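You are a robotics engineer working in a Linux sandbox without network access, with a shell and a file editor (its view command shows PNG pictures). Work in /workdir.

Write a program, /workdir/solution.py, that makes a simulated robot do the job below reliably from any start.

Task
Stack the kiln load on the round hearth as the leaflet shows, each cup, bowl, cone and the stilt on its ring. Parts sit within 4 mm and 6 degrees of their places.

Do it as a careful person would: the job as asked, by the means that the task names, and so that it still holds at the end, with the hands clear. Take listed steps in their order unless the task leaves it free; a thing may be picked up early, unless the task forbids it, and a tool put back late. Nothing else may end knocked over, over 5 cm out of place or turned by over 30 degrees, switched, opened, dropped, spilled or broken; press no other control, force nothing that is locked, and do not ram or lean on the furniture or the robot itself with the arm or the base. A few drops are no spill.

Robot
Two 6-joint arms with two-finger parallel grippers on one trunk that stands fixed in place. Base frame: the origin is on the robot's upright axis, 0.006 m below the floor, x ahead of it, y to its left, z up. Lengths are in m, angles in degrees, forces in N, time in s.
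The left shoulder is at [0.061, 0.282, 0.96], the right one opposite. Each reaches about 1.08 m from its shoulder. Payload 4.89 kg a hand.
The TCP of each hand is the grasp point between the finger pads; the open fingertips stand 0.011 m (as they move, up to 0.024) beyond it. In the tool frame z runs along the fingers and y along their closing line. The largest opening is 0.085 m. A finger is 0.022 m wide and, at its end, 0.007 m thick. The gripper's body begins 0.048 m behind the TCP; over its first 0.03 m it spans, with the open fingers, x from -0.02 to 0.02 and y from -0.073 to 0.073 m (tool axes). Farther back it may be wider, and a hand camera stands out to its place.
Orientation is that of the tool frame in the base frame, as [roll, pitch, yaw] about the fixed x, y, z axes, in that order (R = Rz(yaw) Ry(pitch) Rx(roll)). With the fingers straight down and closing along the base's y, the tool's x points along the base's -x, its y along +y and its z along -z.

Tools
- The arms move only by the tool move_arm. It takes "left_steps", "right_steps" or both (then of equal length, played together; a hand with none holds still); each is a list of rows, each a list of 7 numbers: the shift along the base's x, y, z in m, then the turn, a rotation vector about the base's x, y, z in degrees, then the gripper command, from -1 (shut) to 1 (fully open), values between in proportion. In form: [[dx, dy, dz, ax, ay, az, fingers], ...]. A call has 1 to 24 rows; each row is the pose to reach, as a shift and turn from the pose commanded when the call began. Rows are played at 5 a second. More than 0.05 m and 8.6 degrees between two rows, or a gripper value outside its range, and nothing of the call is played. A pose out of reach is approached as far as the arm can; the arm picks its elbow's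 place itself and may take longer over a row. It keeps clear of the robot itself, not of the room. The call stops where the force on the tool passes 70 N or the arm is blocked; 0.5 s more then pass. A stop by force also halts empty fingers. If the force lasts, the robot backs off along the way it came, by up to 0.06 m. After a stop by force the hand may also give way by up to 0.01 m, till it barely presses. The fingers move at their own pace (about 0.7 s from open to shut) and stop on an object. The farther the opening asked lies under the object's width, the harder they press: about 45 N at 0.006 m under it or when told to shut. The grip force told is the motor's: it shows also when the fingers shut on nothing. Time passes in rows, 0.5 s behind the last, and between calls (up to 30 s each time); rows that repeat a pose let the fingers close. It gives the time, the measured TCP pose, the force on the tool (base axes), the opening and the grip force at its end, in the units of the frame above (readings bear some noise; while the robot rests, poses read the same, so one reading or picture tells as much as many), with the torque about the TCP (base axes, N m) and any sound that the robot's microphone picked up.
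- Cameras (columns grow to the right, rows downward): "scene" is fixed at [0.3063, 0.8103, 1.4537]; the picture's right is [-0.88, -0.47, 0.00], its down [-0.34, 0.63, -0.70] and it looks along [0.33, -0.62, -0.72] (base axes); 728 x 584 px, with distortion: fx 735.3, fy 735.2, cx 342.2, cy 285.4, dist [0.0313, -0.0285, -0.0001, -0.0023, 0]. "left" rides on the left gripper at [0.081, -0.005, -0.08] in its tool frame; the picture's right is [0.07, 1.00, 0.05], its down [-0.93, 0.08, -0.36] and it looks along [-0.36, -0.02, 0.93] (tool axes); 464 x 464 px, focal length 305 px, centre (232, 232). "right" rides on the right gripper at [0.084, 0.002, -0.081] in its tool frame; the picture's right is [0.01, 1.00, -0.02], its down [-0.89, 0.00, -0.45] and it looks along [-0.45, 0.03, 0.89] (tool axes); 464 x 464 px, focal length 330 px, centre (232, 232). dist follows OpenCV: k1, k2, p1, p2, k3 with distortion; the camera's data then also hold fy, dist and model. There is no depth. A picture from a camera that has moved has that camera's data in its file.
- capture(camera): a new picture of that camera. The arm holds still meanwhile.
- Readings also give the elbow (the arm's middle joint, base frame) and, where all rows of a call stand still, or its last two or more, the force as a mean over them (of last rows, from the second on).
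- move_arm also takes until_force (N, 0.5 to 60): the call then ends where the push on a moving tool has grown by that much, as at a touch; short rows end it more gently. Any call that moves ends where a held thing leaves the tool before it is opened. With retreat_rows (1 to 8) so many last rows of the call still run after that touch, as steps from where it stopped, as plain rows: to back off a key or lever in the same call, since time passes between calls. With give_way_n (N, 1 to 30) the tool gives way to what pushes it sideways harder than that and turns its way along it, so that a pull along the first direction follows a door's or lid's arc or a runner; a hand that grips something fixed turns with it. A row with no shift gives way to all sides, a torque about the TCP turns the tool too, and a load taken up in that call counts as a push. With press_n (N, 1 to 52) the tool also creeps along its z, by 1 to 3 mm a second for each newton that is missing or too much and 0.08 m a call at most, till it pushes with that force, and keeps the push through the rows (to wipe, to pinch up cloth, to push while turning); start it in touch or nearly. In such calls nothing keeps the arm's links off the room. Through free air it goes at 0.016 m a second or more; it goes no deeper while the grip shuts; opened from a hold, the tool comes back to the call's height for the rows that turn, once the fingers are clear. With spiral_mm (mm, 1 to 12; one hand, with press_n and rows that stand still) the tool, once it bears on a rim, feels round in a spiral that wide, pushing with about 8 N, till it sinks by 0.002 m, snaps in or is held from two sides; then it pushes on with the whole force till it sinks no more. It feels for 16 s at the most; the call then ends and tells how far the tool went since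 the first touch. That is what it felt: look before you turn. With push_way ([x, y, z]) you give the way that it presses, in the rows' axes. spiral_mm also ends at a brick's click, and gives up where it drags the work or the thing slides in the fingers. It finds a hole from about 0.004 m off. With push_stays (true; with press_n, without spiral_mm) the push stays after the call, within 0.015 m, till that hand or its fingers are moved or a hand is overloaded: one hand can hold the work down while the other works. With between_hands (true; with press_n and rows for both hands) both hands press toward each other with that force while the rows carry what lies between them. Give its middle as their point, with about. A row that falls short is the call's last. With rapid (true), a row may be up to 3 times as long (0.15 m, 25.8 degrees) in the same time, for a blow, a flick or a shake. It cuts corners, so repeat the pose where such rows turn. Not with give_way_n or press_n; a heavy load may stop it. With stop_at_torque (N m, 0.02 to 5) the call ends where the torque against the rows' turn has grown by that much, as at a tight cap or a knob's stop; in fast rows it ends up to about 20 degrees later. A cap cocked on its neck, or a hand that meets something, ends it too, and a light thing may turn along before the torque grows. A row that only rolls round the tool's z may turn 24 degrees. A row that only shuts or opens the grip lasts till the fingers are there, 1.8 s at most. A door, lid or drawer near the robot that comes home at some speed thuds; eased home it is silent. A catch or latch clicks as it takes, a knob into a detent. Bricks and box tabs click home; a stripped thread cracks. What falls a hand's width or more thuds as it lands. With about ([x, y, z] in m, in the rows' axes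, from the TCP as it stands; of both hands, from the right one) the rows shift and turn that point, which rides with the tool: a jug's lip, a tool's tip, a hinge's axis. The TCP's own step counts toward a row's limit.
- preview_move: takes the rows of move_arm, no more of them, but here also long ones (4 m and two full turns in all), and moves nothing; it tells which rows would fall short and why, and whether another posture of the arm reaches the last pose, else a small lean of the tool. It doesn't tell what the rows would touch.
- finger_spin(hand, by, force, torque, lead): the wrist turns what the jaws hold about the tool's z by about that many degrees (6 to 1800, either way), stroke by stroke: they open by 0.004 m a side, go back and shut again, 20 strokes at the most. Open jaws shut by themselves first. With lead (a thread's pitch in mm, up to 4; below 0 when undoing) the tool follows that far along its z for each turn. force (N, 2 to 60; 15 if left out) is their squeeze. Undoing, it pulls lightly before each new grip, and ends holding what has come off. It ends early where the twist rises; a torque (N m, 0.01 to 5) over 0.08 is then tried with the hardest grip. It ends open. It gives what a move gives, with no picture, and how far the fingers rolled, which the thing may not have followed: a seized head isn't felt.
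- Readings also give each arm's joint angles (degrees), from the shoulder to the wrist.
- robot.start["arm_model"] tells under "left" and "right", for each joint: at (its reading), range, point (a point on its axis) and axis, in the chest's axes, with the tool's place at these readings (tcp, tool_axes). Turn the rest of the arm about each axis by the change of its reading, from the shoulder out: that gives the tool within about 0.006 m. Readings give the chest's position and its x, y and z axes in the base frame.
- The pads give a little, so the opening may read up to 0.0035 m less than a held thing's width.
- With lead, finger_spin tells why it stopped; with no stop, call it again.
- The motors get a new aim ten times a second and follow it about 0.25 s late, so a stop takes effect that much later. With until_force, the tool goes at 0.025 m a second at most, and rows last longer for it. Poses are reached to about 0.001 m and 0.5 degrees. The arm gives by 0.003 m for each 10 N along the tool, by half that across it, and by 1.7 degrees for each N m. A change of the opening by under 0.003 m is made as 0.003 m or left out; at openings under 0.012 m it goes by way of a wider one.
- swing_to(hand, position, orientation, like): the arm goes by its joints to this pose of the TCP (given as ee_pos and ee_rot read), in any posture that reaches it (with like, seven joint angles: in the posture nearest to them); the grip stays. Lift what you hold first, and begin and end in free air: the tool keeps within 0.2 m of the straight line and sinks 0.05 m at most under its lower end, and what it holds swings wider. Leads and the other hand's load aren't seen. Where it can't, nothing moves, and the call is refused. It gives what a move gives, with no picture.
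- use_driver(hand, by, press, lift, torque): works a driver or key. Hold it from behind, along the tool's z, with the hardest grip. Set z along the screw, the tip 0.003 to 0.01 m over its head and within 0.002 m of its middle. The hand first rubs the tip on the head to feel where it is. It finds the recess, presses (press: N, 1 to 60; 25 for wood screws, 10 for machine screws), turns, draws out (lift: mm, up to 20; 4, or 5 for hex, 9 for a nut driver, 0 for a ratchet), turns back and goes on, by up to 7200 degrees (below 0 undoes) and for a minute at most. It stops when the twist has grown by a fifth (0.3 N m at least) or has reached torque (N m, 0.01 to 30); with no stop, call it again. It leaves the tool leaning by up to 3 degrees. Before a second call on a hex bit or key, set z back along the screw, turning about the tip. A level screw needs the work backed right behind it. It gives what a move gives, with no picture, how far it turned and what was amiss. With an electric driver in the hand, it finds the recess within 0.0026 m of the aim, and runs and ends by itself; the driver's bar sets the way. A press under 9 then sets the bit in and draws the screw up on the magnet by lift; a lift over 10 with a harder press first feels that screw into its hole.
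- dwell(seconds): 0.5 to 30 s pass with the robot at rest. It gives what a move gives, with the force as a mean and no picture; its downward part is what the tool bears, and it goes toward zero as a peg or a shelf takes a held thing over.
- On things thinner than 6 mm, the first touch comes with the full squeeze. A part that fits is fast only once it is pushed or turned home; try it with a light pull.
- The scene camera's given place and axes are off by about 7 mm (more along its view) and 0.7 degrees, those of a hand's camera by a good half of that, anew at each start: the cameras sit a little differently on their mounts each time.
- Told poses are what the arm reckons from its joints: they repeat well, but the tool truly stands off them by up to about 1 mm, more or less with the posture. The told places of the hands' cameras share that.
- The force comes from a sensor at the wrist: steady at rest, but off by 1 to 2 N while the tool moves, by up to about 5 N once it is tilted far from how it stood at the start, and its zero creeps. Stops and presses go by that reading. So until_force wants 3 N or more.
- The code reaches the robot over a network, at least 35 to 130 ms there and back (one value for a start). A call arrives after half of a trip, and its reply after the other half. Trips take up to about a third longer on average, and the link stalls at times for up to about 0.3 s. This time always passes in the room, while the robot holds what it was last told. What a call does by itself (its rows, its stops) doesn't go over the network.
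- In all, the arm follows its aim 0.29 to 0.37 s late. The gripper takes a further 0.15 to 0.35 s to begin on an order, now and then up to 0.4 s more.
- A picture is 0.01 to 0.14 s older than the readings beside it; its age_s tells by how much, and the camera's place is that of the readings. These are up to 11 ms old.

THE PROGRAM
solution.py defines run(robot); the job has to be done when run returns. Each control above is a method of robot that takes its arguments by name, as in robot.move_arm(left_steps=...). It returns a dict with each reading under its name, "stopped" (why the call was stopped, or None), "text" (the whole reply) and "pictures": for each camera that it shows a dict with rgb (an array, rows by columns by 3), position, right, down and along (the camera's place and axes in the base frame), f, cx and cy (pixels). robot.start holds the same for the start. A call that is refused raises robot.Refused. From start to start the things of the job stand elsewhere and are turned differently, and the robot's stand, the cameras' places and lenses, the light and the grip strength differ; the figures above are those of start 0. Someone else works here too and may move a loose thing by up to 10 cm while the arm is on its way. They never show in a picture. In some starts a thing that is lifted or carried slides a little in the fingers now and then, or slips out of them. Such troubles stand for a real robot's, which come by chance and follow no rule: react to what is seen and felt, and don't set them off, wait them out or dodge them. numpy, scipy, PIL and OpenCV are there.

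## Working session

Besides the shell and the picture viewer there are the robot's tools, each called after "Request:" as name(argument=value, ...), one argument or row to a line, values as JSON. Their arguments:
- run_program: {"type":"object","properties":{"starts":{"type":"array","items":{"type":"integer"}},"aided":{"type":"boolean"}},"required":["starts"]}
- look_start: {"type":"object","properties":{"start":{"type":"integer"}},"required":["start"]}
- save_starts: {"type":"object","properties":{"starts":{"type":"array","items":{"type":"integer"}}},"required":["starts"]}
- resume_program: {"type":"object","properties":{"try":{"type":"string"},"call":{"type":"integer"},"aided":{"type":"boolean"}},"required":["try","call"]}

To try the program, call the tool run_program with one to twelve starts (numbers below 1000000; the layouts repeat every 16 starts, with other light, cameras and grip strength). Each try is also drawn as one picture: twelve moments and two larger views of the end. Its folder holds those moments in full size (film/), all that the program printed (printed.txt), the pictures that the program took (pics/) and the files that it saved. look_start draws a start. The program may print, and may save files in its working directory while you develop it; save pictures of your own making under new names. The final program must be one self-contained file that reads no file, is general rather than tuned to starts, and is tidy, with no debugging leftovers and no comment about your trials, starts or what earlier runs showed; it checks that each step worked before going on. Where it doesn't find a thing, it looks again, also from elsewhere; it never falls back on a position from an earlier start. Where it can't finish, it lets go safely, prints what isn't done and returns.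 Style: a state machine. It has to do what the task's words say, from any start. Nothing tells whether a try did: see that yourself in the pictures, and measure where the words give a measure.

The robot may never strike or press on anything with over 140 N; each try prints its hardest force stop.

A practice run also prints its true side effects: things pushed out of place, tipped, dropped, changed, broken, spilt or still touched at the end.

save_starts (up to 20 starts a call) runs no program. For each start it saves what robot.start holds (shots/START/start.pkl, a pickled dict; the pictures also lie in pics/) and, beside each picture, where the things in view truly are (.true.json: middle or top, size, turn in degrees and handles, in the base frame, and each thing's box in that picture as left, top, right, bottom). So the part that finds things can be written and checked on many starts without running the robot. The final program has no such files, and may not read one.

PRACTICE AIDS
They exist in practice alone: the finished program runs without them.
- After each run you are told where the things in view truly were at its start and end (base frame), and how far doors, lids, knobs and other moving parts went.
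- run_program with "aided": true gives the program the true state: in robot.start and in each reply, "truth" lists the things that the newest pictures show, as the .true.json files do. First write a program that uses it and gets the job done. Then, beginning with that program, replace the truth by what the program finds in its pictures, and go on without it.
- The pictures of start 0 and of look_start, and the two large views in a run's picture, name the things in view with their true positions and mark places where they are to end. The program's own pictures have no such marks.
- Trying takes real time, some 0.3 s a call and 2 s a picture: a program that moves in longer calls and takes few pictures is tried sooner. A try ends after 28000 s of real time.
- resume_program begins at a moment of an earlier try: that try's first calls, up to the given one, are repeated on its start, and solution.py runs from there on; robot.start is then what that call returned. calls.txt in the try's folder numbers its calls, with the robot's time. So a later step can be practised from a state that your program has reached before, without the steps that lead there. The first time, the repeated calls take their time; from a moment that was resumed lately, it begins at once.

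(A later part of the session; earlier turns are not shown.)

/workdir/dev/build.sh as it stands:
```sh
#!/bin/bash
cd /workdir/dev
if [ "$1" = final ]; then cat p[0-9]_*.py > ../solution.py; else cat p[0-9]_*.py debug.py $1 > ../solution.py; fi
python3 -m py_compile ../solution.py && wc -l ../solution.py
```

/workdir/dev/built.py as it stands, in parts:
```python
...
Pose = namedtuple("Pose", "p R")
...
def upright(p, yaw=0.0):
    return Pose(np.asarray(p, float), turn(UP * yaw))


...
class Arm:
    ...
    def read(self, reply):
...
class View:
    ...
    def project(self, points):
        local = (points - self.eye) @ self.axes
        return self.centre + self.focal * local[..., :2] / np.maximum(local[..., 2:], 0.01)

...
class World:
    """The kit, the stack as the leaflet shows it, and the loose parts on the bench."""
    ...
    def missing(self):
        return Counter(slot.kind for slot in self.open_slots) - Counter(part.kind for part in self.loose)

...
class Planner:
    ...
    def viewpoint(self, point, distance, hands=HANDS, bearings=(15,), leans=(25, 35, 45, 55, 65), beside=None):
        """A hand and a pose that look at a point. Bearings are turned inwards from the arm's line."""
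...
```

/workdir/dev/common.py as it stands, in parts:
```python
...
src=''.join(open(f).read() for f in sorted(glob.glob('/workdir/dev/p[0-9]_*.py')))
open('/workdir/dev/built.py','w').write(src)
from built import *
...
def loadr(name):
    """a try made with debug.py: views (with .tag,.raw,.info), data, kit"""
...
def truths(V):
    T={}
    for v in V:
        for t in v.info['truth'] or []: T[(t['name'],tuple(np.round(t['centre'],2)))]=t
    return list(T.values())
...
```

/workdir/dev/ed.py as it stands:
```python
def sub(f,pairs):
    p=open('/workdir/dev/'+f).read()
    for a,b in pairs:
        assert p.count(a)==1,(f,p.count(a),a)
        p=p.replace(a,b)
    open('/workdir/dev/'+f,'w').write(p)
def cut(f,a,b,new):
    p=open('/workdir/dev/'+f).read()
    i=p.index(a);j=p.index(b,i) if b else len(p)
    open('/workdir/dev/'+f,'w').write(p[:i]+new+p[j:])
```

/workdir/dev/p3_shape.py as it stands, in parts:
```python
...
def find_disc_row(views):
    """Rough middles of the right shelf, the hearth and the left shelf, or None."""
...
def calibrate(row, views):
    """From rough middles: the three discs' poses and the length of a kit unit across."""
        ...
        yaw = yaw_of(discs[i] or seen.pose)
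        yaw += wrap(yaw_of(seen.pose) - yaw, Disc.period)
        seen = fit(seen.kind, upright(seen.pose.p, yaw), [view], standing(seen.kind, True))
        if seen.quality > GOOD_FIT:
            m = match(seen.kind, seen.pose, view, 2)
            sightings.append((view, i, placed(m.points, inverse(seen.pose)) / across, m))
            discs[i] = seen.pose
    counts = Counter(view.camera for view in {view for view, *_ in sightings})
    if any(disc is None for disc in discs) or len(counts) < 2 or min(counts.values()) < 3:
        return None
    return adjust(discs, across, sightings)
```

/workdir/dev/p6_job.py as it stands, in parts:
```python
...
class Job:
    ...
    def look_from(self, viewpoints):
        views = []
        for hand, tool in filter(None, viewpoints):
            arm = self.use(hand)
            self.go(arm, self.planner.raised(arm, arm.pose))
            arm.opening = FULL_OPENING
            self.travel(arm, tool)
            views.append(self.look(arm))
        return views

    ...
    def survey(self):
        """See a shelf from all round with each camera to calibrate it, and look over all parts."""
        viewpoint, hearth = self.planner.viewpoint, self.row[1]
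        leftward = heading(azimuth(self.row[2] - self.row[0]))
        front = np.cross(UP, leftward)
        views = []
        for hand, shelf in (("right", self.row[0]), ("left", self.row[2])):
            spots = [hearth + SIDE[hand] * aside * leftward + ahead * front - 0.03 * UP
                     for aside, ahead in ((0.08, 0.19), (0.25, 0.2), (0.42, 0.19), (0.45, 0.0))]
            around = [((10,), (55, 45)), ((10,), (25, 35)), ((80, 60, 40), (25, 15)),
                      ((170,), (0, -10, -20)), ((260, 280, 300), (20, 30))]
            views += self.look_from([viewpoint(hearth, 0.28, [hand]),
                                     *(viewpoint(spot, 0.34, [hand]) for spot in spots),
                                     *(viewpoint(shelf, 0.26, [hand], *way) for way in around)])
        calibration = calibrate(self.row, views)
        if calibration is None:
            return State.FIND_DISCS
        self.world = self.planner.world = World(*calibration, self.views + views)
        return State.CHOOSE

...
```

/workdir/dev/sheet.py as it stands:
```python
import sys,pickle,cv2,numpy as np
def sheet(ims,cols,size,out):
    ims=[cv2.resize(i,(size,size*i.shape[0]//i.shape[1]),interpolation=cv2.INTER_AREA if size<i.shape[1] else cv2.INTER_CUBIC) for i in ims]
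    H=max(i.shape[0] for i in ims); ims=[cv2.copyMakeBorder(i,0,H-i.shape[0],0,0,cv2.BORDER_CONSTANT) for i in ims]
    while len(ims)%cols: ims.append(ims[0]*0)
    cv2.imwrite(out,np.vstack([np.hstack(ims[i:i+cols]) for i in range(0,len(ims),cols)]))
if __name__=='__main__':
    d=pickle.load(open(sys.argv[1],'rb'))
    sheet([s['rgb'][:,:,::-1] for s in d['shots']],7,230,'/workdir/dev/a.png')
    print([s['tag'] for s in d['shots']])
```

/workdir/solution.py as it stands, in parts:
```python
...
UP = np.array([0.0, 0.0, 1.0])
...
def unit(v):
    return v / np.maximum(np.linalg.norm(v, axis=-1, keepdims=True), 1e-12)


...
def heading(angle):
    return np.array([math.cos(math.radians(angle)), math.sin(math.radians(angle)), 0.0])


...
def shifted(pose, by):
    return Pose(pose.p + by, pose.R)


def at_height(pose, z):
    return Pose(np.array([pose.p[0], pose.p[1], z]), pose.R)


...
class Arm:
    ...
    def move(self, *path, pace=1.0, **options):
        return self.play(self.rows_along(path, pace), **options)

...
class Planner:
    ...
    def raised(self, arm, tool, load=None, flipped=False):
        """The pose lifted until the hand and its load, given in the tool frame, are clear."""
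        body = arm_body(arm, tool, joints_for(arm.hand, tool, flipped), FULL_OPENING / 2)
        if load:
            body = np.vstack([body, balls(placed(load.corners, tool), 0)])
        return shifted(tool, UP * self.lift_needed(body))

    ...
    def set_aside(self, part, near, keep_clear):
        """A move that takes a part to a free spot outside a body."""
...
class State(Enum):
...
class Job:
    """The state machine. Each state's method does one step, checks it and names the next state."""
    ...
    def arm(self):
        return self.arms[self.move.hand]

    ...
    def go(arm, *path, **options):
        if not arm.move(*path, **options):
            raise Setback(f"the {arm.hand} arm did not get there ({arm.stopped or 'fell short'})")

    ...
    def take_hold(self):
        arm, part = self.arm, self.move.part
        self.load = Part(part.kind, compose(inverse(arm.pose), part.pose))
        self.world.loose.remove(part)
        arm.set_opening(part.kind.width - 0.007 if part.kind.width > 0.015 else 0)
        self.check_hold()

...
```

```bash
cd /workdir/dev && export OMP_NUM_THREADS=1 && python3 - <<'E'
from ed import *
sub('p3_shape.py',[("min(counts.values()) < 3","min(counts.values()) < 5")])
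sub('p6_job.py',[("""        views = []
        for hand, shelf in""","""        for hand, shelf in"""),
("""            views += self.look_from([viewpoint(hearth, 0.28, [hand]),
                                     *(viewpoint(spot, 0.34, [hand]) for spot in spots),
                                     *(viewpoint(shelf, 0.26, [hand], *way) for way in around)])
        calibration = calibrate(self.row, views)
""","""            self.views += self.look_from([
                viewpoint(hearth, 0.28, [hand]), *(viewpoint(spot, 0.34, [hand]) for spot in spots),
                *(viewpoint(shelf, 0.26, [hand], *way) or viewpoint(hearth, 0.26, [hand], *way) for way in around)])
        calibration = calibrate(self.row, self.views)
"""),("World(*calibration, self.views + views)","World(*calibration, self.views)")])
E
cat > t_w2.py <<'E'
from common import *
def world_of(name,cache=True):
    V,d,kit=loadr(name)
    for c in d['cams'].values(): c.seat=upright(np.zeros(3))
    hi=[v for v in V if v.tag=='find_discs'];su=[v for v in V if v.tag=='survey']
    row=find_disc_row(hi)
    return World(*calibrate(row,hi+su),hi+su),V,d
if __name__=='__main__':
  for name in sys.argv[1:]:
    t=time.time();w,V,d=world_of(name)
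    T=truths(V[:26])
    cup=[x for x in T if 'cup' in x['name']][0]
    print(name,'across %.4f up %.4f (true %.4f) bench %.1f (true %.1f)'%(w.across*1e3,w.upwards*1e3,cup['size'][2]/55.5*1e3,w.bench*1e3,1e3*(cup['centre'][2]-cup['size'][2]/2)),{k.name:n for k,n in w.missing().items()},'%.0fs'%(time.time()-t))
E
python3 t_w2.py 008_start0 009_start{1,2,3,4} & python3 t_w2.py 009_start{5,6,7,8}; wait
```

```text
008_start0 across 1.1159 up 1.0013 (true 0.9910) bench 677.2 (true 677.5) {} 13s
009_start1 across 1.0933 up 1.1407 (true 1.1351) bench 758.6 (true 758.5) {} 13s
009_start2 across 0.9608 up 0.8916 (true 0.8829) bench 721.5 (true 722.5) {} 13s
009_start3 across 0.9843 up 1.0006 (true 0.9910) bench 698.3 (true 698.5) {} 13s
009_start4 across 1.0911 up 1.0382 (true 1.0450) bench 800.5 (true 801.0) {} 12sTraceback (most recent call last):
  File "/workdir/dev/t_w2.py", line 1, in <module>
    from common import *
  File "/workdir/dev/common.py", line 7, in <module>
    np.set_printoptions(precision=4,suppress=True,linewidth=200)
    ^^
NameError: name 'np' is not defined
```

```bash
cd /workdir/dev && export OMP_NUM_THREADS=1 && python3 - <<'E'
from ed import *
sub('common.py',[("open('/workdir/dev/built.py','w').write(src)","""import os
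if open('/workdir/dev/built.py').read()!=src:
    open('/tmp/built%d.py'%os.getpid(),'w').write(src);os.system('mv /tmp/built%d.py /workdir/dev/built.py'%os.getpid())""")])
E
python3 t_w2.py 009_start{5,6} & python3 t_w2.py 009_start{7,8}; wait; cd ../runs; grep -n -B14 -A25 "left the tool" 009_start2/log.txt | cut -c1-220; grep -n -B6 -A6 "short" 009_start3/log.txt | grep -v "short prop" | cut -c1-260 | head -60; cat 009_start3/printed.txt
```

```text
009_start7 across 0.9700 up 0.8982 (true 0.9009) bench 720.5 (true 721.0) {} 13s
009_start8 across 1.0183 up 0.9982 (true 0.9910) bench 713.3 (true 713.5) {} 14s
009_start5 across 1.0755 up 0.9480 (true 0.9369) bench 691.1 (true 692.0) {} 14s
009_start6 across 0.9978 up 0.8749 (true 0.8649) bench 721.1 (true 721.0) {} 15s
185- 241.7       #122 move_arm r 24  [800.6,137.6,854.8] F [1.0, -2.0, 1.2] w 0.0851 0.0
186- 245.6       #123 move_arm r 16  [704.5,236.0,845.3] F [1.1, -1.7, 1.0] w 0.0851 0.1
187- 245.6     pic 34 #124
188- 245.6     look_for take_stock cup [797.1,335.1,720.6] q0.47 d[-1.9,-2.6,0.0] yaw0.0
189- 245.6     look_for newcomers cup [792.1,327.5,720.6] q0.81 d[5.8,6.9,0.0] yaw0.0
190- 248.2       #125 move_arm r 2  [704.5,236.0,845.2] F [0.8, -2.1, 0.3] w 0.0511 0.1
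191- 250.0       #126 move_arm r 6  [704.8,235.5,802.5] F [0.3, -1.3, 1.0] w 0.0511 0.3
192- 250.0     pic 35 #127
193- 250.0     look_for approach cup [708.5,241.0,720.6] q0.66 d[0.1,0.0,0.0] yaw0.0
194- 253.2       #128 move_arm r 12 6 [705.2,234.9,766.8] F [0.0, -2.0, 0.4] w 0.0511 0.0
195- 253.2 GRASP cup right slot
196- 254.8       #129 move_arm r 2  [705.2,234.8,766.9] F [-0.1, -1.7, 0.6] w 0.0377 54.8
197- 257.0       #130 move_arm r 21  [774.7,183.6,866.6] F [-0.5, -0.8, 1.0] w 0.0326 0.4
198- 257.0    >> heard: thud
199: 257.0    >> stopped in row 8 (right hand): the held thing left the tool; the commanded pose is now the measured one
200- 257.0 RECOVER cup right slot
201- 258.5       #131 move_arm r 4  [775.1,182.7,865.8] F [-0.3, -1.3, 1.2] w 0.0326 0.2
202- 258.5 SEARCH cup right slot
203- 264.0       #132 move_arm r 24  [476.2,-638.1,1080.0] F [1.2, -1.5, 0.8] w 0.0326 0.1
204- 265.0       #133 move_arm r 2  [469.7,-639.8,1080.4] F [2.0, -1.3, 0.9] w 0.0326 0.2
205- 266.5       #134 move_arm l 4  [469.9,639.8,1080.2] F [-0.6, 0.3, -1.2] w 0.0851 0.0
206- 270.8       #135 move_arm l 18  [811.3,160.9,925.4] F [-0.3, 0.6, -0.4] w 0.0851 0.0
207- 270.8     pic 36 #136
208- 272.3       #137 move_arm l 4  [811.4,161.1,925.6] F [-0.2, 0.6, -0.3] w 0.0851 0.1
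209- 274.2       #138 move_arm l 6  [724.5,210.7,925.4] F [-1.0, -0.3, -1.6] w 0.0851 0.0
210- 274.2     pic 37 #139
211- 276.2       #140 move_arm l 4  [724.6,210.6,925.3] F [-1.0, -0.2, -1.4] w 0.0851 0.0
212- 278.1       #141 move_arm l 6  [747.7,102.9,925.5] F [-0.1, 0.6, -0.7] w 0.0851 0.1
213- 278.1     pic 38 #142
214- 279.6       #143 move_arm l 4  [747.6,103.0,925.5] F [-0.4, 0.3, -0.5] w 0.0851 0.1
215- 281.5       #144 move_arm l 6  [661.8,152.1,925.8] F [0.1, 0.0, -0.7] w 0.0851 0.1
216- 281.5     pic 39 #145
217- 281.5 CHOOSE 
218- 281.5   plan cup [722.1,-33.8,720.6] tilt 0 -> [965.3,-39.4,747.7] lean 25 25 cost 0.3
219- 281.5 APPROACH cup right slot
220- 286.5       #146 move_arm l 16  [470.1,639.9,1079.3] F [-0.4, -0.3, -1.1] w 0.0851 0.1
221- 288.0       #147 move_arm r 4  [469.9,-639.5,1080.4] F [1.3, -1.6, 1.8] w 0.0326 0.1
222- 292.7       #148 move_arm r 20  [718.4,-36.9,845.6] F [0.9, -1.3, 0.1] w 0.0847 0.0
223- 292.7     pic 40 #149
224- 294.6       #150 move_arm r 2  [718.4,-37.1,844.6] F [1.5, -1.5, 0.6] w 0.0507 0.1
89- 139.4     look_for newcomers tall prop [735.8,-473.9,692.2] q0.76 d[-0.6,-0.4,0.0] yaw0.0
90- 139.4     look_for newcomers tall prop [663.3,-355.1,692.2] q0.75 d[-0.1,0.4,0.0] yaw0.0
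91- 139.4     look_for newcomers tall prop [736.8,-381.9,692.2] q0.79 d[1.6,-1.4,0.0] yaw0.0
92- 139.4     look_for newcomers bowl [747.3,34.6,692.2] q0.63 d[0.6,0.4,0.0] yaw0.0
93- 139.4     look_for newcomers bowl [711.3,-81.4,692.2] q0.68 d[0.4,0.3,0.0] yaw0.0
94- 139.4     look_for newcomers bowl [676.6,-518.1,692.2] q0.64 d[0.8,-0.6,0.0] yaw0.0
99- 139.4     look_for newcomers stilt [1255.3,356.6,692.2] q0.58 d[3.3,-5.7,0.0] yaw77.8
100- 139.4     look_for newcomers pot [1027.3,-247.4,692.2] q0.61 d[1.6,0.3,0.0] yaw0.0
102- 139.4 CHOOSE 
103- 139.4 SEARCH 
104- 153.9       #82 move_arm l 4  [879.8,18.1,875.2] F [-0.3, -0.7, 1.1] w 0.0852 0.1
105- 159.5       #83 move_arm l 24  [739.1,178.7,895.6] F [0.2, -1.3, 2.8] w 0.0852 0.2
106- 159.5     pic 25 #84
107- 161.2       #85 move_arm l 4  [739.2,178.5,895.5] F [0.1, -1.1, 2.8] w 0.0852 0.0
APPROACH: the right arm did not get there (stopped in row 16 (right hand): the force on the tool changed by as much as was asked; the commanded pose now lies on the row's line, as far along as the tool got)
APPROACH: the right arm did not get there (stopped in row 22 (right hand): the force on the tool changed by as much as was asked; the commanded pose now lies on the row's line, as far along as the tool got)
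APPROACH: the right arm did not get there (stopped in row 21 (right hand): the force on the tool changed by as much as was asked; the commanded pose now lies on the row's line, as far along as the tool got)
SET_DOWN: the right arm did not get there (fell short)
Not done: cup over the hearth, cup over the hearth, cup over the hearth, tall prop over the hearth, tall prop over the hearth, tall prop over the hearth, shelf over the hearth, cone over the lower shelf, bowl over the lower shelf, bowl over the lower shelf, bowl over the lower shelf, short prop over the lower shelf, short prop over the lower shelf, short prop over the lower shelf, shelf over the lower shelf, stilt over the upper shelf, pot over the upper shelf
FINISH: the right arm did not get there (fell short)
calls 316 pics 88 real 429 s
```

```bash
cd /workdir/runs; tail -32 009_start3/log.txt | cut -c1-260; tail -5 009_start3/calls.txt | cut -c1-400; ls 009_start3 009_start3/film
```

```text
 605.4   plan cup [914.5,-189.4,727.5] tilt 0 -> [913.2,-191.5,727.5] lean 25 25 cost 0.0
 605.4 APPROACH cup right slot
 607.8       #302 move_arm r 4  [906.7,-196.9,840.7] F [0.7, -1.0, -0.9] w 0.0847 0.1
 609.6       #303 move_arm r 5  [910.0,-191.7,841.3] F [0.2, -0.7, -0.8] w 0.0847 0.0
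 609.6     pic 84 #304
 609.6     look_for take_stock cup [914.5,-189.4,727.5] q0.50 d[-0.6,-1.3,0.0] yaw0.0
 609.6     look_for newcomers cone [1049.3,-259.4,692.2] q0.58 d[-8.7,-0.3,0.0] yaw131.6
 609.6     look_for newcomers stilt [1123.3,-187.4,692.2] q0.61 d[9.7,0.3,0.0] yaw1.4
 609.6     look_for newcomers pot [1029.1,-250.1,692.2] q0.55 d[-0.7,1.8,0.0] yaw0.0
 609.6 CHOOSE 
 609.6   plan cup [650.2,-448.8,692.2] tilt 0 -> [913.2,-191.5,727.5] lean 25 25 cost 0.0
 609.6 APPROACH cup right slot
 612.1       #305 move_arm r 4  [910.0,-191.7,841.3] F [0.1, -0.5, -0.7] w 0.0847 0.2
 615.3       #306 move_arm r 12  [648.4,-452.8,839.9] F [0.9, -0.3, -0.6] w 0.0847 0.0
 615.3     pic 85 #307
 615.3     look_for take_stock stilt [696.3,-274.9,692.2] q0.63 d[0.6,4.0,0.0] yaw2.1
 617.4       #308 move_arm r 2  [648.4,-452.6,839.8] F [0.9, -0.3, -0.5] w 0.0528 0.0
 619.4       #309 move_arm r 6  [646.9,-453.6,789.1] F [-0.2, -0.2, 0.4] w 0.0528 0.2
 619.4     pic 86 #310
 619.4     look_for approach cup [649.8,-449.4,692.2] q0.73 d[-0.0,-0.3,0.0] yaw0.0
 622.7       #311 move_arm r 12 6 [647.4,-454.1,751.4] F [-0.6, -0.5, 0.0] w 0.0528 0.0
 622.7 GRASP cup right slot
 624.3       #312 move_arm r 2  [647.4,-454.1,751.5] F [-0.7, -0.9, 0.1] w 0.0389 23.9
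 629.5       #313 move_arm r 22  [912.0,-196.4,874.4] F [-0.2, -0.3, -0.8] w 0.0389 24.0
 629.5 SET_DOWN cup right slot
 629.5     pic 87 #314
 629.5     fit set_down cup q0.82 [0.1,0.2,1.2] [-0.5  0.1 -0. ]
 629.5     fit drift hearth q1.00 [-1.6,-2.0,0.0] [0. 0. 0.]
 632.9       #315 move_arm r 9  [912.6,-198.7,820.1] F [-1.6, -0.3, 34.5] w 0.0372 19.0
 632.9 RECOVER cup right slot
 632.9 FINISH cup right slot
 637.7       #316 move_arm r 20  [467.8,-639.6,1059.0] F [1.4, -0.1, -1.1] w 0.0372 17.9
312 624.3 s move_arm
313 629.5 s move_arm
314 629.6 s capture
315 632.9 s move_arm
316 637.7 s move_arm
009_start3:
calls.txt
data.pkl
film
film.png
log.txt
pics
printed.txt
solution.py

009_start3/film:
00_0s.png
01_27s.png
02_58s.png
03_82s.png
04_109s.png
05_154s.png
06_205s.png
07_257s.png
08_327s.png
09_406s.png
10_529s.png
11_638s.png
```

```bash
cd /workdir/dev && export OMP_NUM_THREADS=1 && cat sheet.py && grep -n -B8 -A22 "left the tool" ../runs/009_start8/log.txt | grep -E "pic|GRASP|left the|#137" | cut -c1-200; python3 summ.py -a 009_start8 009_start2; python3 - <<'E'
from common import *
V,d,kit=loadr('009_start2');W,d,kit=loadr('009_start8')
W=[v for v in W if v.tag=='search']
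sheet([v.raw[:,:,::-1] for v in V[36:39]+W[:3]],3,464,'a.png')
E
```

```text
import sys,pickle,cv2,numpy as np
def sheet(ims,cols,size,out):
    ims=[cv2.resize(i,(size,size*i.shape[0]//i.shape[1]),interpolation=cv2.INTER_AREA if size<i.shape[1] else cv2.INTER_CUBIC) for i in ims]
    H=max(i.shape[0] for i in ims); ims=[cv2.copyMakeBorder(i,0,H-i.shape[0],0,0,cv2.BORDER_CONSTANT) for i in ims]
    while len(ims)%cols: ims.append(ims[0]*0)
    cv2.imwrite(out,np.vstack([np.hstack(ims[i:i+cols]) for i in range(0,len(ims),cols)]))
if __name__=='__main__':
    d=pickle.load(open(sys.argv[1],'rb'))
    sheet([s['rgb'][:,:,::-1] for s in d['shots']],7,230,'/workdir/dev/a.png')
    print([s['tag'] for s in d['shots']])
193- 274.0     pic 37 #134
196- 277.3 GRASP cup right slot
198- 281.5       #137 move_arm r 16  [675.9,-252.0,877.9] F [0.6, -0.2, -0.7] w 0.0331 0.1
199: 281.5    >> stopped in row 8 (right hand): the held thing left the tool; the commanded pose is now the measured one
206- 293.4     pic 38 #142
209- 296.9     pic 39 #145
213- 301.3     pic 40 #148
216- 304.8     pic 41 #151
== /workdir/runs/009_start8 9 rows
 144.6 world [846.9,-162.5,743.3] yaw 91.9 [102.5,105.8,711.5] missing {'stilt': 1} !
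 144.6 !SEARCH new:stilt.99
 172.6 cone L25 c1.2 r app.92 hand0.95 [-0.0,0.4,1.3] [-0.8 -0. 0. ] low-2.6 che.96 OK 1.1mm 0.9deg
 219.6 cup L25 c0.0 r app.72 hand0.70 [-0.6,-0.6,0.0] [-0.7 0.7 -0. ] low-2.3 che.83 OK 0.8mm 0.0deg
 258.6 cup L25 c0.0 r tak:bowl.64 app.75 !stopped in row 8 (right hand): the held thing left the tool; the commanded pose is now the measured one
 281.5 !RECOVER c
 283.1 !SEARCH cu tak:pot.61
 304.8 cup L25 c0.0 r app.72 hand0.69 [0.2,-0.7,0.7] [-1.1 -0.3 -0. ] low-2.6 che.88 OK 1.5mm 0.0deg
 337.6 !SEARCH cu new:cone.56 new:stilt.65 new:stilt.57 new:stilt.56 new:tall.57 new:stilt.56 new:stilt.61 new:stilt.62
== /workdir/runs/009_start2 9 rows
 137.3 world [922.1,-64.5,747.7] yaw 90.1 [96.0,90.3,720.6] missing {}
 137.3 pot L45 c4.1 l PARK new:cone.61 new:tall.56 new:short.59 new:stilt.60 new:stilt.58 app.74 hand0.81 [0.9,-0.2,1.5] [-0.2 -0.7 -0. ] low0.3 che.86
 190.8 cone L25 c1.1 r app.93 hand0.86 [0.3,-0.1,2.1] [0.2 0.8 0. ] low-1.3 che.97 OK 1.2mm 0.5deg
 233.6 cup L35 c0.1 r tak:cup.47 new:cup.81 app.66 !heard: thud !stopped in row 8 (right hand): the held thing left the tool; the commanded pose is now the measured one
 257.0 !RECOVER c
 258.5 !SEARCH cu
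 281.5 cup L25 c0.3 r app.70 hand0.74 [-0.5,-0.5,0.2] [-1.2 1.2 0. ] low-0.9 che.89 OK 0.8mm 0.0deg
 317.1 cup L45 c1.2 r app.69 hand0.83 [0.8,1.5,-0.8] [ 2.6 -1.5 -0. ] low-0.9 che.77 OK 1.2mm 0.0deg
 349.6 !SEARCH cu new:bowl.57 new:stilt.56 new:stilt.57
```

View /workdir/dev/a.png

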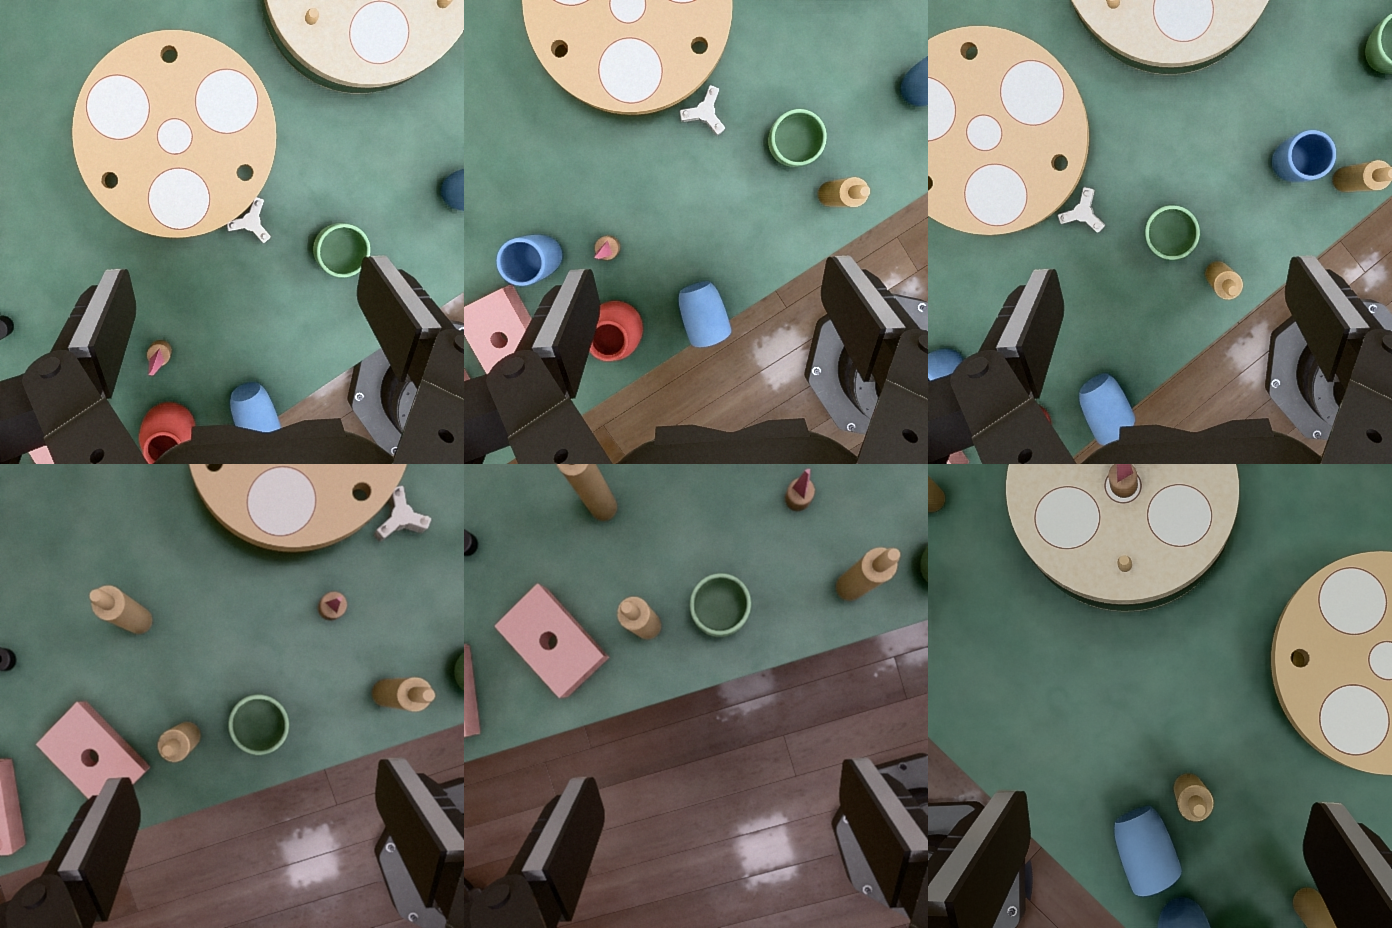

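```bash
cd /workdir/dev && cp ../solution.py sol_009.py && cat > x_drop.py <<'E'

def _choose(self):
    w = self.world
    if not hasattr(self, 'todo'):
        rng = np.random.default_rng(int(w.bench * 1e5))
        self.todo = []
        for name, n in (('cone', 2), ('cup', 1), ('bowl', 3), ('pot', 1), ('stilt', 1), ('tall prop', 1), ('short prop', 1)):
            self.todo += [p for p in w.loose if p.kind.name == name][:n]
    while self.todo:
        part = self.todo.pop(0)
        if part not in w.loose: continue
        self.move = self.planner.set_aside(part, w.hearth.pose.p - 0.15 * w.back, None)
        self.rounds['searches'] = 1
        if self.move: return State.APPROACH
    hearth = at_height(w.hearth.pose, w.bench).p
    for aside in (-0.4, -0.3, -0.2, -0.1, 0, 0.1, 0.2, 0.3, 0.4):
        self.look_from([self.planner.viewpoint(hearth + aside * w.rightward - 0.2 * w.back, 0.31)])
    return State.FINISH
def _grasp(self):
    self.take_hold(); arm = self.arm; w = self.world
    up = self.planner.raised(arm, arm.pose, self.load)
    way = unit((w.hearth.pose.p - 0.1 * w.back - up.p) * [1, 1, 0])
    rise = np.random.uniform(0.5, 1) * (up.p[2] - arm.pose.p[2]); p = arm.pose.p
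    self.go(arm, shifted(arm.pose, UP * rise), pace=0.6)
    arm.opening = arm.width + 0.008
    arm.move(shifted(up, UP * 0.01 + 0.04 * way), pace=0.2)
    self.load = None
    place = np.array([*p[:2], w.bench]); step = 0.05 * heading(150)
    self.look_from(self.planner.viewpoint(place + side * step, 0.29, [arm.hand]) for side in (-1, 1))
    return State.CHOOSE
def choose(self): return _choose(self)
def grasp(self): return _grasp(self)
def search(self): return State.CHOOSE
Job.choose = choose; Job.grasp = grasp; Job.search = search
E
./build.sh x_drop.py
```

```text
1928 ../solution.py
```

Request:
run_program(
  starts=[9,11,13,15,12,10],
  aided=true,
)

```text
start 9: the program ran to its end; ended at 494 s after 259 calls; force stops 0; side effects: kiln bowl1 was dropped, not set down; picture: runs/010_start9/film.png
truly, at the start (base frame, m): witness cone middle [0.636, 0.307, 0.667], turned 82.0 degrees; raw-glazed cup middle [0.71, 0.131, 0.672], turned 112.0 degrees; tall kiln prop middle [0.727, -0.091, 0.686], turned -61.0 degrees; raw-glazed cup middle [0.751, 0.059, 0.672], turned -150.0 degrees; tall kiln prop middle [0.623, 0.223, 0.686], turned 137.0 degrees; raw-glazed cup middle [0.646, 0.384, 0.672], turned 113.0 degrees; tall kiln prop middle [0.785, -0.103, 0.686], turned 57.0 degrees; kiln shelf middle [0.877, 0.358, 0.684], turned -106.0 degrees; witness cone middle [0.758, -0.035, 0.667], turned 176.0 degrees; raw-glazed bowl middle [0.705, 0.328, 0.662], turned -148.0 degrees; short kiln prop middle [0.859, -0.232, 0.68], turned -88.0 degrees; raw-glazed bowl middle [0.745, -0.171, 0.662], turned 101.0 degrees; short kiln prop middle [0.627, 0.437, 0.68], turned 89.0 degrees; raw-glazed bowl middle [0.776, -0.243, 0.662],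 turned -29.0 degrees; short kiln prop middle [0.813, -0.134, 0.68], turned -50.0 degrees; kiln shelf middle [0.966, -0.139, 0.684], turned -51.0 degrees
truly, at the end (base frame, m): witness cone middle [0.66, 0.318, 0.667], turned 83.0 degrees; raw-glazed cup middle [0.696, 0.147, 0.672], turned 119.0 degrees; tall kiln prop middle [0.727, -0.091, 0.686], turned -61.0 degrees; raw-glazed cup middle [0.724, 0.08, 0.666], turned -167.0 degrees; tall kiln prop middle [0.623, 0.223, 0.686], turned 137.0 degrees; raw-glazed cup middle [0.646, 0.384, 0.672], turned 113.0 degrees; tall kiln prop middle [0.805, -0.035, 0.66], turned -42.0 degrees; kiln shelf middle [0.877, 0.358, 0.684], turned -106.0 degrees; witness cone middle [0.779, -0.024, 0.667], turned 180.0 degrees; raw-glazed bowl middle [0.739, 0.339, 0.662], turned -145.0 degrees; short kiln prop middle [0.859, -0.232, 0.68], turned -88.0 degrees; raw-glazed bowl middle [0.75, -0.162, 0.662], turned 106.0 degrees; short kiln prop middle [0.627, 0.437, 0.68], turned 89.0 degrees; raw-glazed bowl middle [0.766, -0.226, 0.662], turned -35.0 degrees; short kiln prop middle [0.803, -0.202, 0.66], turned -5.0 degrees; kiln shelf middle [0.966, -0.139, 0.684], turned -51.0 degrees
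Not done: cone over the hearth, cup over the hearth, cup over the hearth, cup over the hearth, tall prop over the hearth, tall prop over the hearth, tall prop over the hearth, shelf over the hearth, cone over the lower shelf, bowl over the lower shelf, bowl over the lower shelf, bowl over the lower shelf, short prop over the lower shelf, short prop over the lower shelf, short prop over the lower shelf, shelf over the lower shelf, stilt over the upper shelf, pot over the upper shelf
calls 259 pics 69 real 297 s

start 11: the program ran to its end; ended at 544 s after 275 calls; force stops 0; side effects: kiln bowl1 broken; kiln bowl1 was dropped, not set down; picture: runs/010_start11/film.png
truly, at the start (base frame, m): witness cone middle [0.726, 0.183, 0.77], turned 63.0 degrees; raw-glazed cup middle [0.716, -0.142, 0.776], turned -140.0 degrees; tall kiln prop middle [0.703, -0.259, 0.793], turned 138.0 degrees; raw-glazed cup middle [0.728, -0.205, 0.776], turned -108.0 degrees; tall kiln prop middle [0.681, -0.006, 0.793], turned -86.0 degrees; raw-glazed cup middle [0.662, -0.303, 0.776], turned 173.0 degrees; tall kiln prop middle [0.827, 0.287, 0.793], turned -122.0 degrees; kiln shelf middle [0.97, 0.164, 0.79], turned -122.0 degrees; witness cone middle [0.73, -0.002, 0.77], turned -62.0 degrees; raw-glazed bowl middle [0.637, -0.213, 0.765], turned 0.0 degrees; short kiln prop middle [0.799, 0.051, 0.786], turned -54.0 degrees; raw-glazed bowl middle [0.643, -0.058, 0.765], turned -159.0 degrees; short kiln prop middle [0.786, 0.151, 0.786], turned -62.0 degrees; raw-glazed bowl middle [0.707, -0.458, 0.765], turned 175.0 degrees; short kiln prop middle [0.609, -0.387, 0.786], turned 90.0 degrees; kiln shelf middle [0.907, -0.36, 0.79], turned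 -57.0 degrees
truly, at the end (base frame, m): witness cone middle [0.708, 0.173, 0.77], turned 66.0 degrees; raw-glazed cup middle [0.716, -0.142, 0.776], turned -140.0 degrees; raw-glazed cup middle [0.731, -0.2, 0.776], turned -109.0 degrees; tall kiln prop middle [0.681, -0.006, 0.793], turned -86.0 degrees; tall kiln prop middle [0.827, 0.287, 0.793], turned -122.0 degrees; kiln shelf middle [0.97, 0.164, 0.79], turned -122.0 degrees; witness cone middle [0.722, 0.01, 0.77], turned -69.0 degrees; raw-glazed bowl middle [0.652, -0.204, 0.765], turned -3.0 degrees; short kiln prop middle [0.799, 0.051, 0.786], turned -54.0 degrees; raw-glazed bowl middle [-3.999, 19.943, -60.017], turned -67.0 degrees; short kiln prop middle [0.786, 0.151, 0.786], turned -62.0 degrees; raw-glazed bowl middle [0.694, -0.465, 0.765], turned -175.0 degrees; short kiln prop middle [0.592, -0.338, 0.763], turned 11.0 degrees; kiln shelf middle [0.907, -0.36, 0.79], turned -57.0 degrees; raw-glazed pot middle [0.801, 0.239, 0.77], turned 82.0 degrees
Not done: cone over the hearth, cup over the hearth, cup over the hearth, cup over the hearth, tall prop over the hearth, tall prop over the hearth, tall prop over the hearth, shelf over the hearth, cone over the lower shelf, bowl over the lower shelf, bowl over the lower shelf, bowl over the lower shelf, short prop over the lower shelf, short prop over the lower shelf, short prop over the lower shelf, shelf over the lower shelf, stilt over the upper shelf, pot over the upper shelf
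calls 275 pics 71 real 349 s

start 13: the program ran to its end; ended at 540 s after 287 calls; force stops 0; side effects: kiln bowl2 broken; kiln bowl0 was dropped, not set down; picture: runs/010_start13/film.png
truly, at the start (base frame, m): witness cone middle [0.735, 0.113, 0.802], turned -89.0 degrees; raw-glazed cup middle [0.645, 0.12, 0.808], turned -94.0 degrees; tall kiln prop middle [0.657, 0.197, 0.825], turned 106.0 degrees; raw-glazed cup middle [0.805, 0.417, 0.808], turned -24.0 degrees; tall kiln prop middle [0.718, -0.254, 0.825], turned -5.0 degrees; raw-glazed cup middle [0.71, -0.162, 0.808], turned 21.0 degrees; tall kiln prop middle [0.757, 0.392, 0.825], turned -156.0 degrees; kiln shelf middle [0.92, 0.268, 0.822], turned -127.0 degrees; witness cone middle [0.655, -0.14, 0.802], turned 151.0 degrees; raw-glazed bowl middle [0.67, -0.335, 0.796], turned -65.0 degrees; short kiln prop middle [0.766, -0.322, 0.817], turned 180.0 degrees; raw-glazed bowl middle [0.643, -0.07, 0.796], turned -41.0 degrees; short kiln prop middle [0.656, 0.31, 0.817], turned 95.0 degrees; raw-glazed bowl middle [0.741, -0.406, 0.796], turned 172.0 degrees; short kiln prop middle [0.721, 0.239, 0.817], turned 102.0 degrees; kiln shelf middle [0.943, -0.276, 0.822], turned -75.0 degrees
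truly, at the end (base frame, m): witness cone middle [0.81, 0.192, 0.786], turned -17.0 degrees; raw-glazed cup middle [0.645, 0.12, 0.808], turned -94.0 degrees; tall kiln prop middle [0.657, 0.197, 0.825], turned 106.0 degrees; raw-glazed cup middle [0.805, 0.417, 0.808], turned -24.0 degrees; tall kiln prop middle [0.721, -0.247, 0.825], turned -4.0 degrees; raw-glazed cup middle [0.712, -0.159, 0.808], turned 24.0 degrees; tall kiln prop middle [0.757, 0.392, 0.825], turned -156.0 degrees; kiln shelf middle [0.92, 0.268, 0.822], turned -127.0 degrees; witness cone middle [0.651, -0.156, 0.802], turned 162.0 degrees; raw-glazed bowl middle [0.672, -0.328, 0.796], turned -59.0 degrees; short kiln prop middle [0.703, -0.275, 0.792], turned -126.0 degrees; raw-glazed bowl middle [0.646, -0.07, 0.796], turned -43.0 degrees; short kiln prop middle [0.656, 0.31, 0.817], turned 95.0 degrees; raw-glazed bowl middle [-8.424, 20.445, -60.009], turned 95.0 degrees; short kiln prop middle [0.721, 0.239, 0.817], turned 102.0 degrees; kiln shelf middle [0.943, -0.276, 0.822], turned -75.0 degrees
Not done: cone over the hearth, cup over the hearth, cup over the hearth, cup over the hearth, tall prop over the hearth, tall prop over the hearth, tall prop over the hearth, shelf over the hearth, cone over the lower shelf, bowl over the lower shelf, bowl over the lower shelf, bowl over the lower shelf, short prop over the lower shelf, short prop over the lower shelf, short prop over the lower shelf, shelf over the lower shelf, stilt over the upper shelf, pot over the upper shelf
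calls 287 pics 75 real 321 s

start 15: the program ran to its end; ended at 590 s after 292 calls; force stops 0; side effects: kiln bowl0 was dropped, not set down; picture: runs/010_start15/film.png
truly, at the start (base frame, m): witness cone middle [0.646, -0.273, 0.787], turned -171.0 degrees; raw-glazed cup middle [0.679, -0.106, 0.793], turned 32.0 degrees; tall kiln prop middle [0.643, -0.524, 0.809], turned -36.0 degrees; raw-glazed cup middle [0.557, -0.419, 0.793], turned -19.0 degrees; tall kiln prop middle [0.878, 0.251, 0.809], turned -148.0 degrees; raw-glazed cup middle [0.67, 0.049, 0.793], turned 44.0 degrees; tall kiln prop middle [0.666, -0.331, 0.809], turned 70.0 degrees; kiln shelf middle [0.917, 0.064, 0.807], turned -143.0 degrees; witness cone middle [0.709, 0.225, 0.787], turned -80.0 degrees; raw-glazed bowl middle [0.592, -0.185, 0.782], turned 4.0 degrees; short kiln prop middle [0.769, 0.273, 0.802], turned -55.0 degrees; raw-glazed bowl middle [0.6, -0.32, 0.782], turned 167.0 degrees; short kiln prop middle [0.647, -0.432, 0.802], turned -87.0 degrees; raw-glazed bowl middle [0.535, -0.505, 0.782], turned -27.0 degrees; short kiln prop middle [0.736, -0.02, 0.802], turned 138.0 degrees; kiln shelf middle [0.796, -0.467, 0.807], turned -73.0 degrees
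truly, at the end (base frame, m): witness cone middle [0.675, -0.261, 0.787], turned 170.0 degrees; raw-glazed cup middle [0.679, -0.106, 0.793], turned 32.0 degrees; tall kiln prop middle [0.643, -0.524, 0.809], turned -36.0 degrees; raw-glazed cup middle [0.557, -0.419, 0.793], turned -19.0 degrees; tall kiln prop middle [0.878, 0.251, 0.809], turned -148.0 degrees; raw-glazed cup middle [0.697, 0.064, 0.785], turned 113.0 degrees; tall kiln prop middle [0.672, -0.382, 0.778], turned 8.0 degrees; kiln shelf middle [0.917, 0.064, 0.807], turned -143.0 degrees; witness cone middle [0.652, 0.199, 0.775], turned -74.0 degrees; raw-glazed bowl middle [0.593, -0.214, 0.788], turned 12.0 degrees; short kiln prop middle [0.769, 0.273, 0.802], turned -55.0 degrees; raw-glazed bowl middle [0.608, -0.266, 0.788], turned 49.0 degrees; short kiln prop middle [0.643, -0.431, 0.802], turned -84.0 degrees; raw-glazed bowl middle [-0.398, -0.648, 0.017], turned 2.0 degrees; short kiln prop middle [0.736, -0.02, 0.802], turned 138.0 degrees; kiln shelf middle [0.796, -0.467, 0.807], turned -73.0 degrees
Not done: cone over the hearth, cup over the hearth, cup over the hearth, cup over the hearth, tall prop over the hearth, tall prop over the hearth, tall prop over the hearth, shelf over the hearth, cone over the lower shelf, bowl over the lower shelf, bowl over the lower shelf, bowl over the lower shelf, short prop over the lower shelf, short prop over the lower shelf, short prop over the lower shelf, shelf over the lower shelf, stilt over the upper shelf, pot over the upper shelf
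calls 292 pics 75 real 332 s

start 12: the program ran to its end; ended at 517 s after 268 calls; force stops 0; side effects: kiln cup1 was dropped, not set down; picture: runs/010_start12/film.png
truly, at the start (base frame, m): witness cone middle [0.724, -0.514, 0.743], turned -130.0 degrees; raw-glazed cup middle [0.722, -0.339, 0.749], turned 146.0 degrees; tall kiln prop middle [0.73, -0.604, 0.766], turned -45.0 degrees; raw-glazed cup middle [0.675, -0.382, 0.749], turned 77.0 degrees; tall kiln prop middle [0.813, -0.031, 0.766], turned -41.0 degrees; raw-glazed cup middle [0.763, -0.261, 0.749], turned 69.0 degrees; tall kiln prop middle [0.763, 0.017, 0.766], turned 97.0 degrees; kiln shelf middle [1.018, -0.021, 0.762], turned -117.0 degrees; witness cone middle [0.655, -0.65, 0.743], turned -177.0 degrees; raw-glazed bowl middle [0.844, 0.089, 0.738], turned -85.0 degrees; short kiln prop middle [0.74, -0.441, 0.759], turned -175.0 degrees; raw-glazed bowl middle [0.861, 0.187, 0.738], turned 15.0 degrees; short kiln prop middle [0.793, 0.136, 0.759], turned -16.0 degrees; raw-glazed bowl middle [0.659, -0.572, 0.738], turned 91.0 degrees; short kiln prop middle [0.783, -0.177, 0.759], turned -71.0 degrees; kiln shelf middle [0.887, -0.555, 0.762], turned -70.0 degrees
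truly, at the end (base frame, m): witness cone middle [0.731, -0.523, 0.743], turned -118.0 degrees; raw-glazed cup middle [0.722, -0.339, 0.749], turned 146.0 degrees; tall kiln prop middle [0.73, -0.607, 0.766], turned -45.0 degrees; raw-glazed cup middle [0.685, -0.383, 0.749], turned 73.0 degrees; tall kiln prop middle [0.813, -0.031, 0.766], turned -41.0 degrees; raw-glazed cup middle [0.763, -0.261, 0.749], turned 69.0 degrees; tall kiln prop middle [0.763, 0.017, 0.766], turned 97.0 degrees; kiln shelf middle [1.018, -0.021, 0.762], turned -117.0 degrees; witness cone middle [0.772, -0.652, 0.732], turned 132.0 degrees; raw-glazed bowl middle [0.845, 0.085, 0.738], turned -91.0 degrees; short kiln prop middle [0.737, -0.412, 0.734], turned -171.0 degrees; raw-glazed bowl middle [0.944, 0.177, 0.738], turned 175.0 degrees; short kiln prop middle [0.793, 0.136, 0.759], turned -16.0 degrees; raw-glazed bowl middle [0.667, -0.568, 0.738], turned 53.0 degrees; short kiln prop middle [0.783, -0.177, 0.759], turned -71.0 degrees; kiln shelf middle [0.887, -0.555, 0.762], turned -70.0 degrees
Not done: cone over the hearth, cup over the hearth, cup over the hearth, cup over the hearth, tall prop over the hearth, tall prop over the hearth, tall prop over the hearth, shelf over the hearth, cone over the lower shelf, bowl over the lower shelf, bowl over the lower shelf, bowl over the lower shelf, short prop over the lower shelf, short prop over the lower shelf, short prop over the lower shelf, shelf over the lower shelf, stilt over the upper shelf, pot over the upper shelf
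calls 268 pics 69 real 304 s

start 10: the program ran to its end; ended at 536 s after 278 calls; force stops 0; side effects: kiln tall2 was dropped, not set down; picture: runs/010_start10/film.png
truly, at the start (base frame, m): witness cone middle [0.755, -0.146, 0.664], turned 43.0 degrees; raw-glazed cup middle [0.754, -0.044, 0.67], turned -133.0 degrees; tall kiln prop middle [0.829, -0.207, 0.685], turned 103.0 degrees; raw-glazed cup middle [0.768, 0.198, 0.67], turned 140.0 degrees; tall kiln prop middle [0.914, 0.409, 0.685], turned 146.0 degrees; raw-glazed cup middle [0.735, -0.322, 0.67], turned 146.0 degrees; tall kiln prop middle [0.925, -0.416, 0.685], turned -58.0 degrees; kiln shelf middle [0.972, 0.189, 0.682], turned -98.0 degrees; witness cone middle [0.768, 0.019, 0.664], turned -63.0 degrees; raw-glazed bowl middle [0.71, 0.227, 0.66], turned 173.0 degrees; short kiln prop middle [0.739, 0.307, 0.678], turned -31.0 degrees; raw-glazed bowl middle [0.803, -0.289, 0.66], turned 180.0 degrees; short kiln prop middle [0.782, 0.288, 0.678], turned -87.0 degrees; raw-glazed bowl middle [0.845, -0.388, 0.66], turned -171.0 degrees; short kiln prop middle [0.8, -0.358, 0.678], turned -99.0 degrees; kiln shelf middle [0.964, -0.279, 0.682], turned -52.0 degrees
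truly, at the end (base frame, m): witness cone middle [0.76, -0.204, 0.664], turned 43.0 degrees; raw-glazed cup middle [0.754, -0.044, 0.67], turned -133.0 degrees; tall kiln prop middle [0.829, -0.207, 0.685], turned 103.0 degrees; raw-glazed cup middle [0.768, 0.198, 0.67], turned 140.0 degrees; tall kiln prop middle [0.914, 0.409, 0.685], turned 146.0 degrees; raw-glazed cup middle [0.755, -0.362, 0.662], turned -155.0 degrees; tall kiln prop middle [0.939, -0.436, 0.656], turned -140.0 degrees; kiln shelf middle [0.972, 0.189, 0.682], turned -98.0 degrees; witness cone middle [0.756, 0.046, 0.65], turned 76.0 degrees; raw-glazed bowl middle [0.715, 0.229, 0.66], turned 164.0 degrees; short kiln prop middle [0.739, 0.307, 0.678], turned -31.0 degrees; raw-glazed bowl middle [0.793, -0.287, 0.66], turned 170.0 degrees; short kiln prop middle [0.782, 0.288, 0.678], turned -87.0 degrees; raw-glazed bowl middle [0.837, -0.392, 0.66], turned -171.0 degrees; short kiln prop middle [0.834, -0.305, 0.656], turned -50.0 degrees; kiln shelf middle [0.964, -0.279, 0.682], turned -52.0 degrees
Not done: cone over the hearth, cup over the hearth, cup over the hearth, cup over the hearth, tall prop over the hearth, tall prop over the hearth, tall prop over the hearth, shelf over the hearth, cone over the lower shelf, bowl over the lower shelf, bowl over the lower shelf, bowl over the lower shelf, short prop over the lower shelf, short prop over the lower shelf, short prop over the lower shelf, shelf over the lower shelf, stilt over the upper shelf, pot over the upper shelf
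calls 278 pics 73 real 315 s
```

```bash
cd /workdir/dev && export OMP_NUM_THREADS=1; grep -h world ../runs/010*/log.txt; python3 - <<'E'
from common import *
ims=[]
for s in (9,10,11,12,13,15):
    V,d,kit=loadr(f'010_start{s}')
    G=[v for v in V if v.tag=='grasp'][1::2]
    row=[]
    for v in G[:10]:
        k,p=v.info['part'];c=v.project(Pose(*p).p).round().astype(int)
        im=cv2.getRectSubPix(v.raw[:,:,::-1].copy(),(230,230),tuple(map(float,c)));im=cv2.resize(im,(150,150),interpolation=cv2.INTER_AREA)
        cv2.putText(im,f'{s}/{V.index(v)} {k}',(2,12),0,0.4,(255,255,255));row.append(im)
    ims+=row+[row[0]*0]*(10-len(row))
sheet(ims,10,150,'a.png')
E
```

```text
 138.9   world [901.2,-33.2,671.5] yaw 56.5 [92.2,95.0,643.0] missing {}
 143.2   world [939.4,-111.1,778.8] yaw 16.5 [118.9,103.7,747.7] missing {'stilt': 1}
 133.4   world [917.4,-314.5,751.2] yaw 94.2 [115.4,105.3,719.6] missing {}
 139.6   world [888.1,-32.1,810.0] yaw 64.5 [107.6,103.7,778.8] missing {}
 147.4   world [833.6,-146.8,794.7] yaw 27.2 [111.3,102.6,763.9] missing {}
 140.9   world [915.5,146.6,673.9] yaw 8.3 [102.3,89.2,647.1] missing {'tall prop': 1}
```

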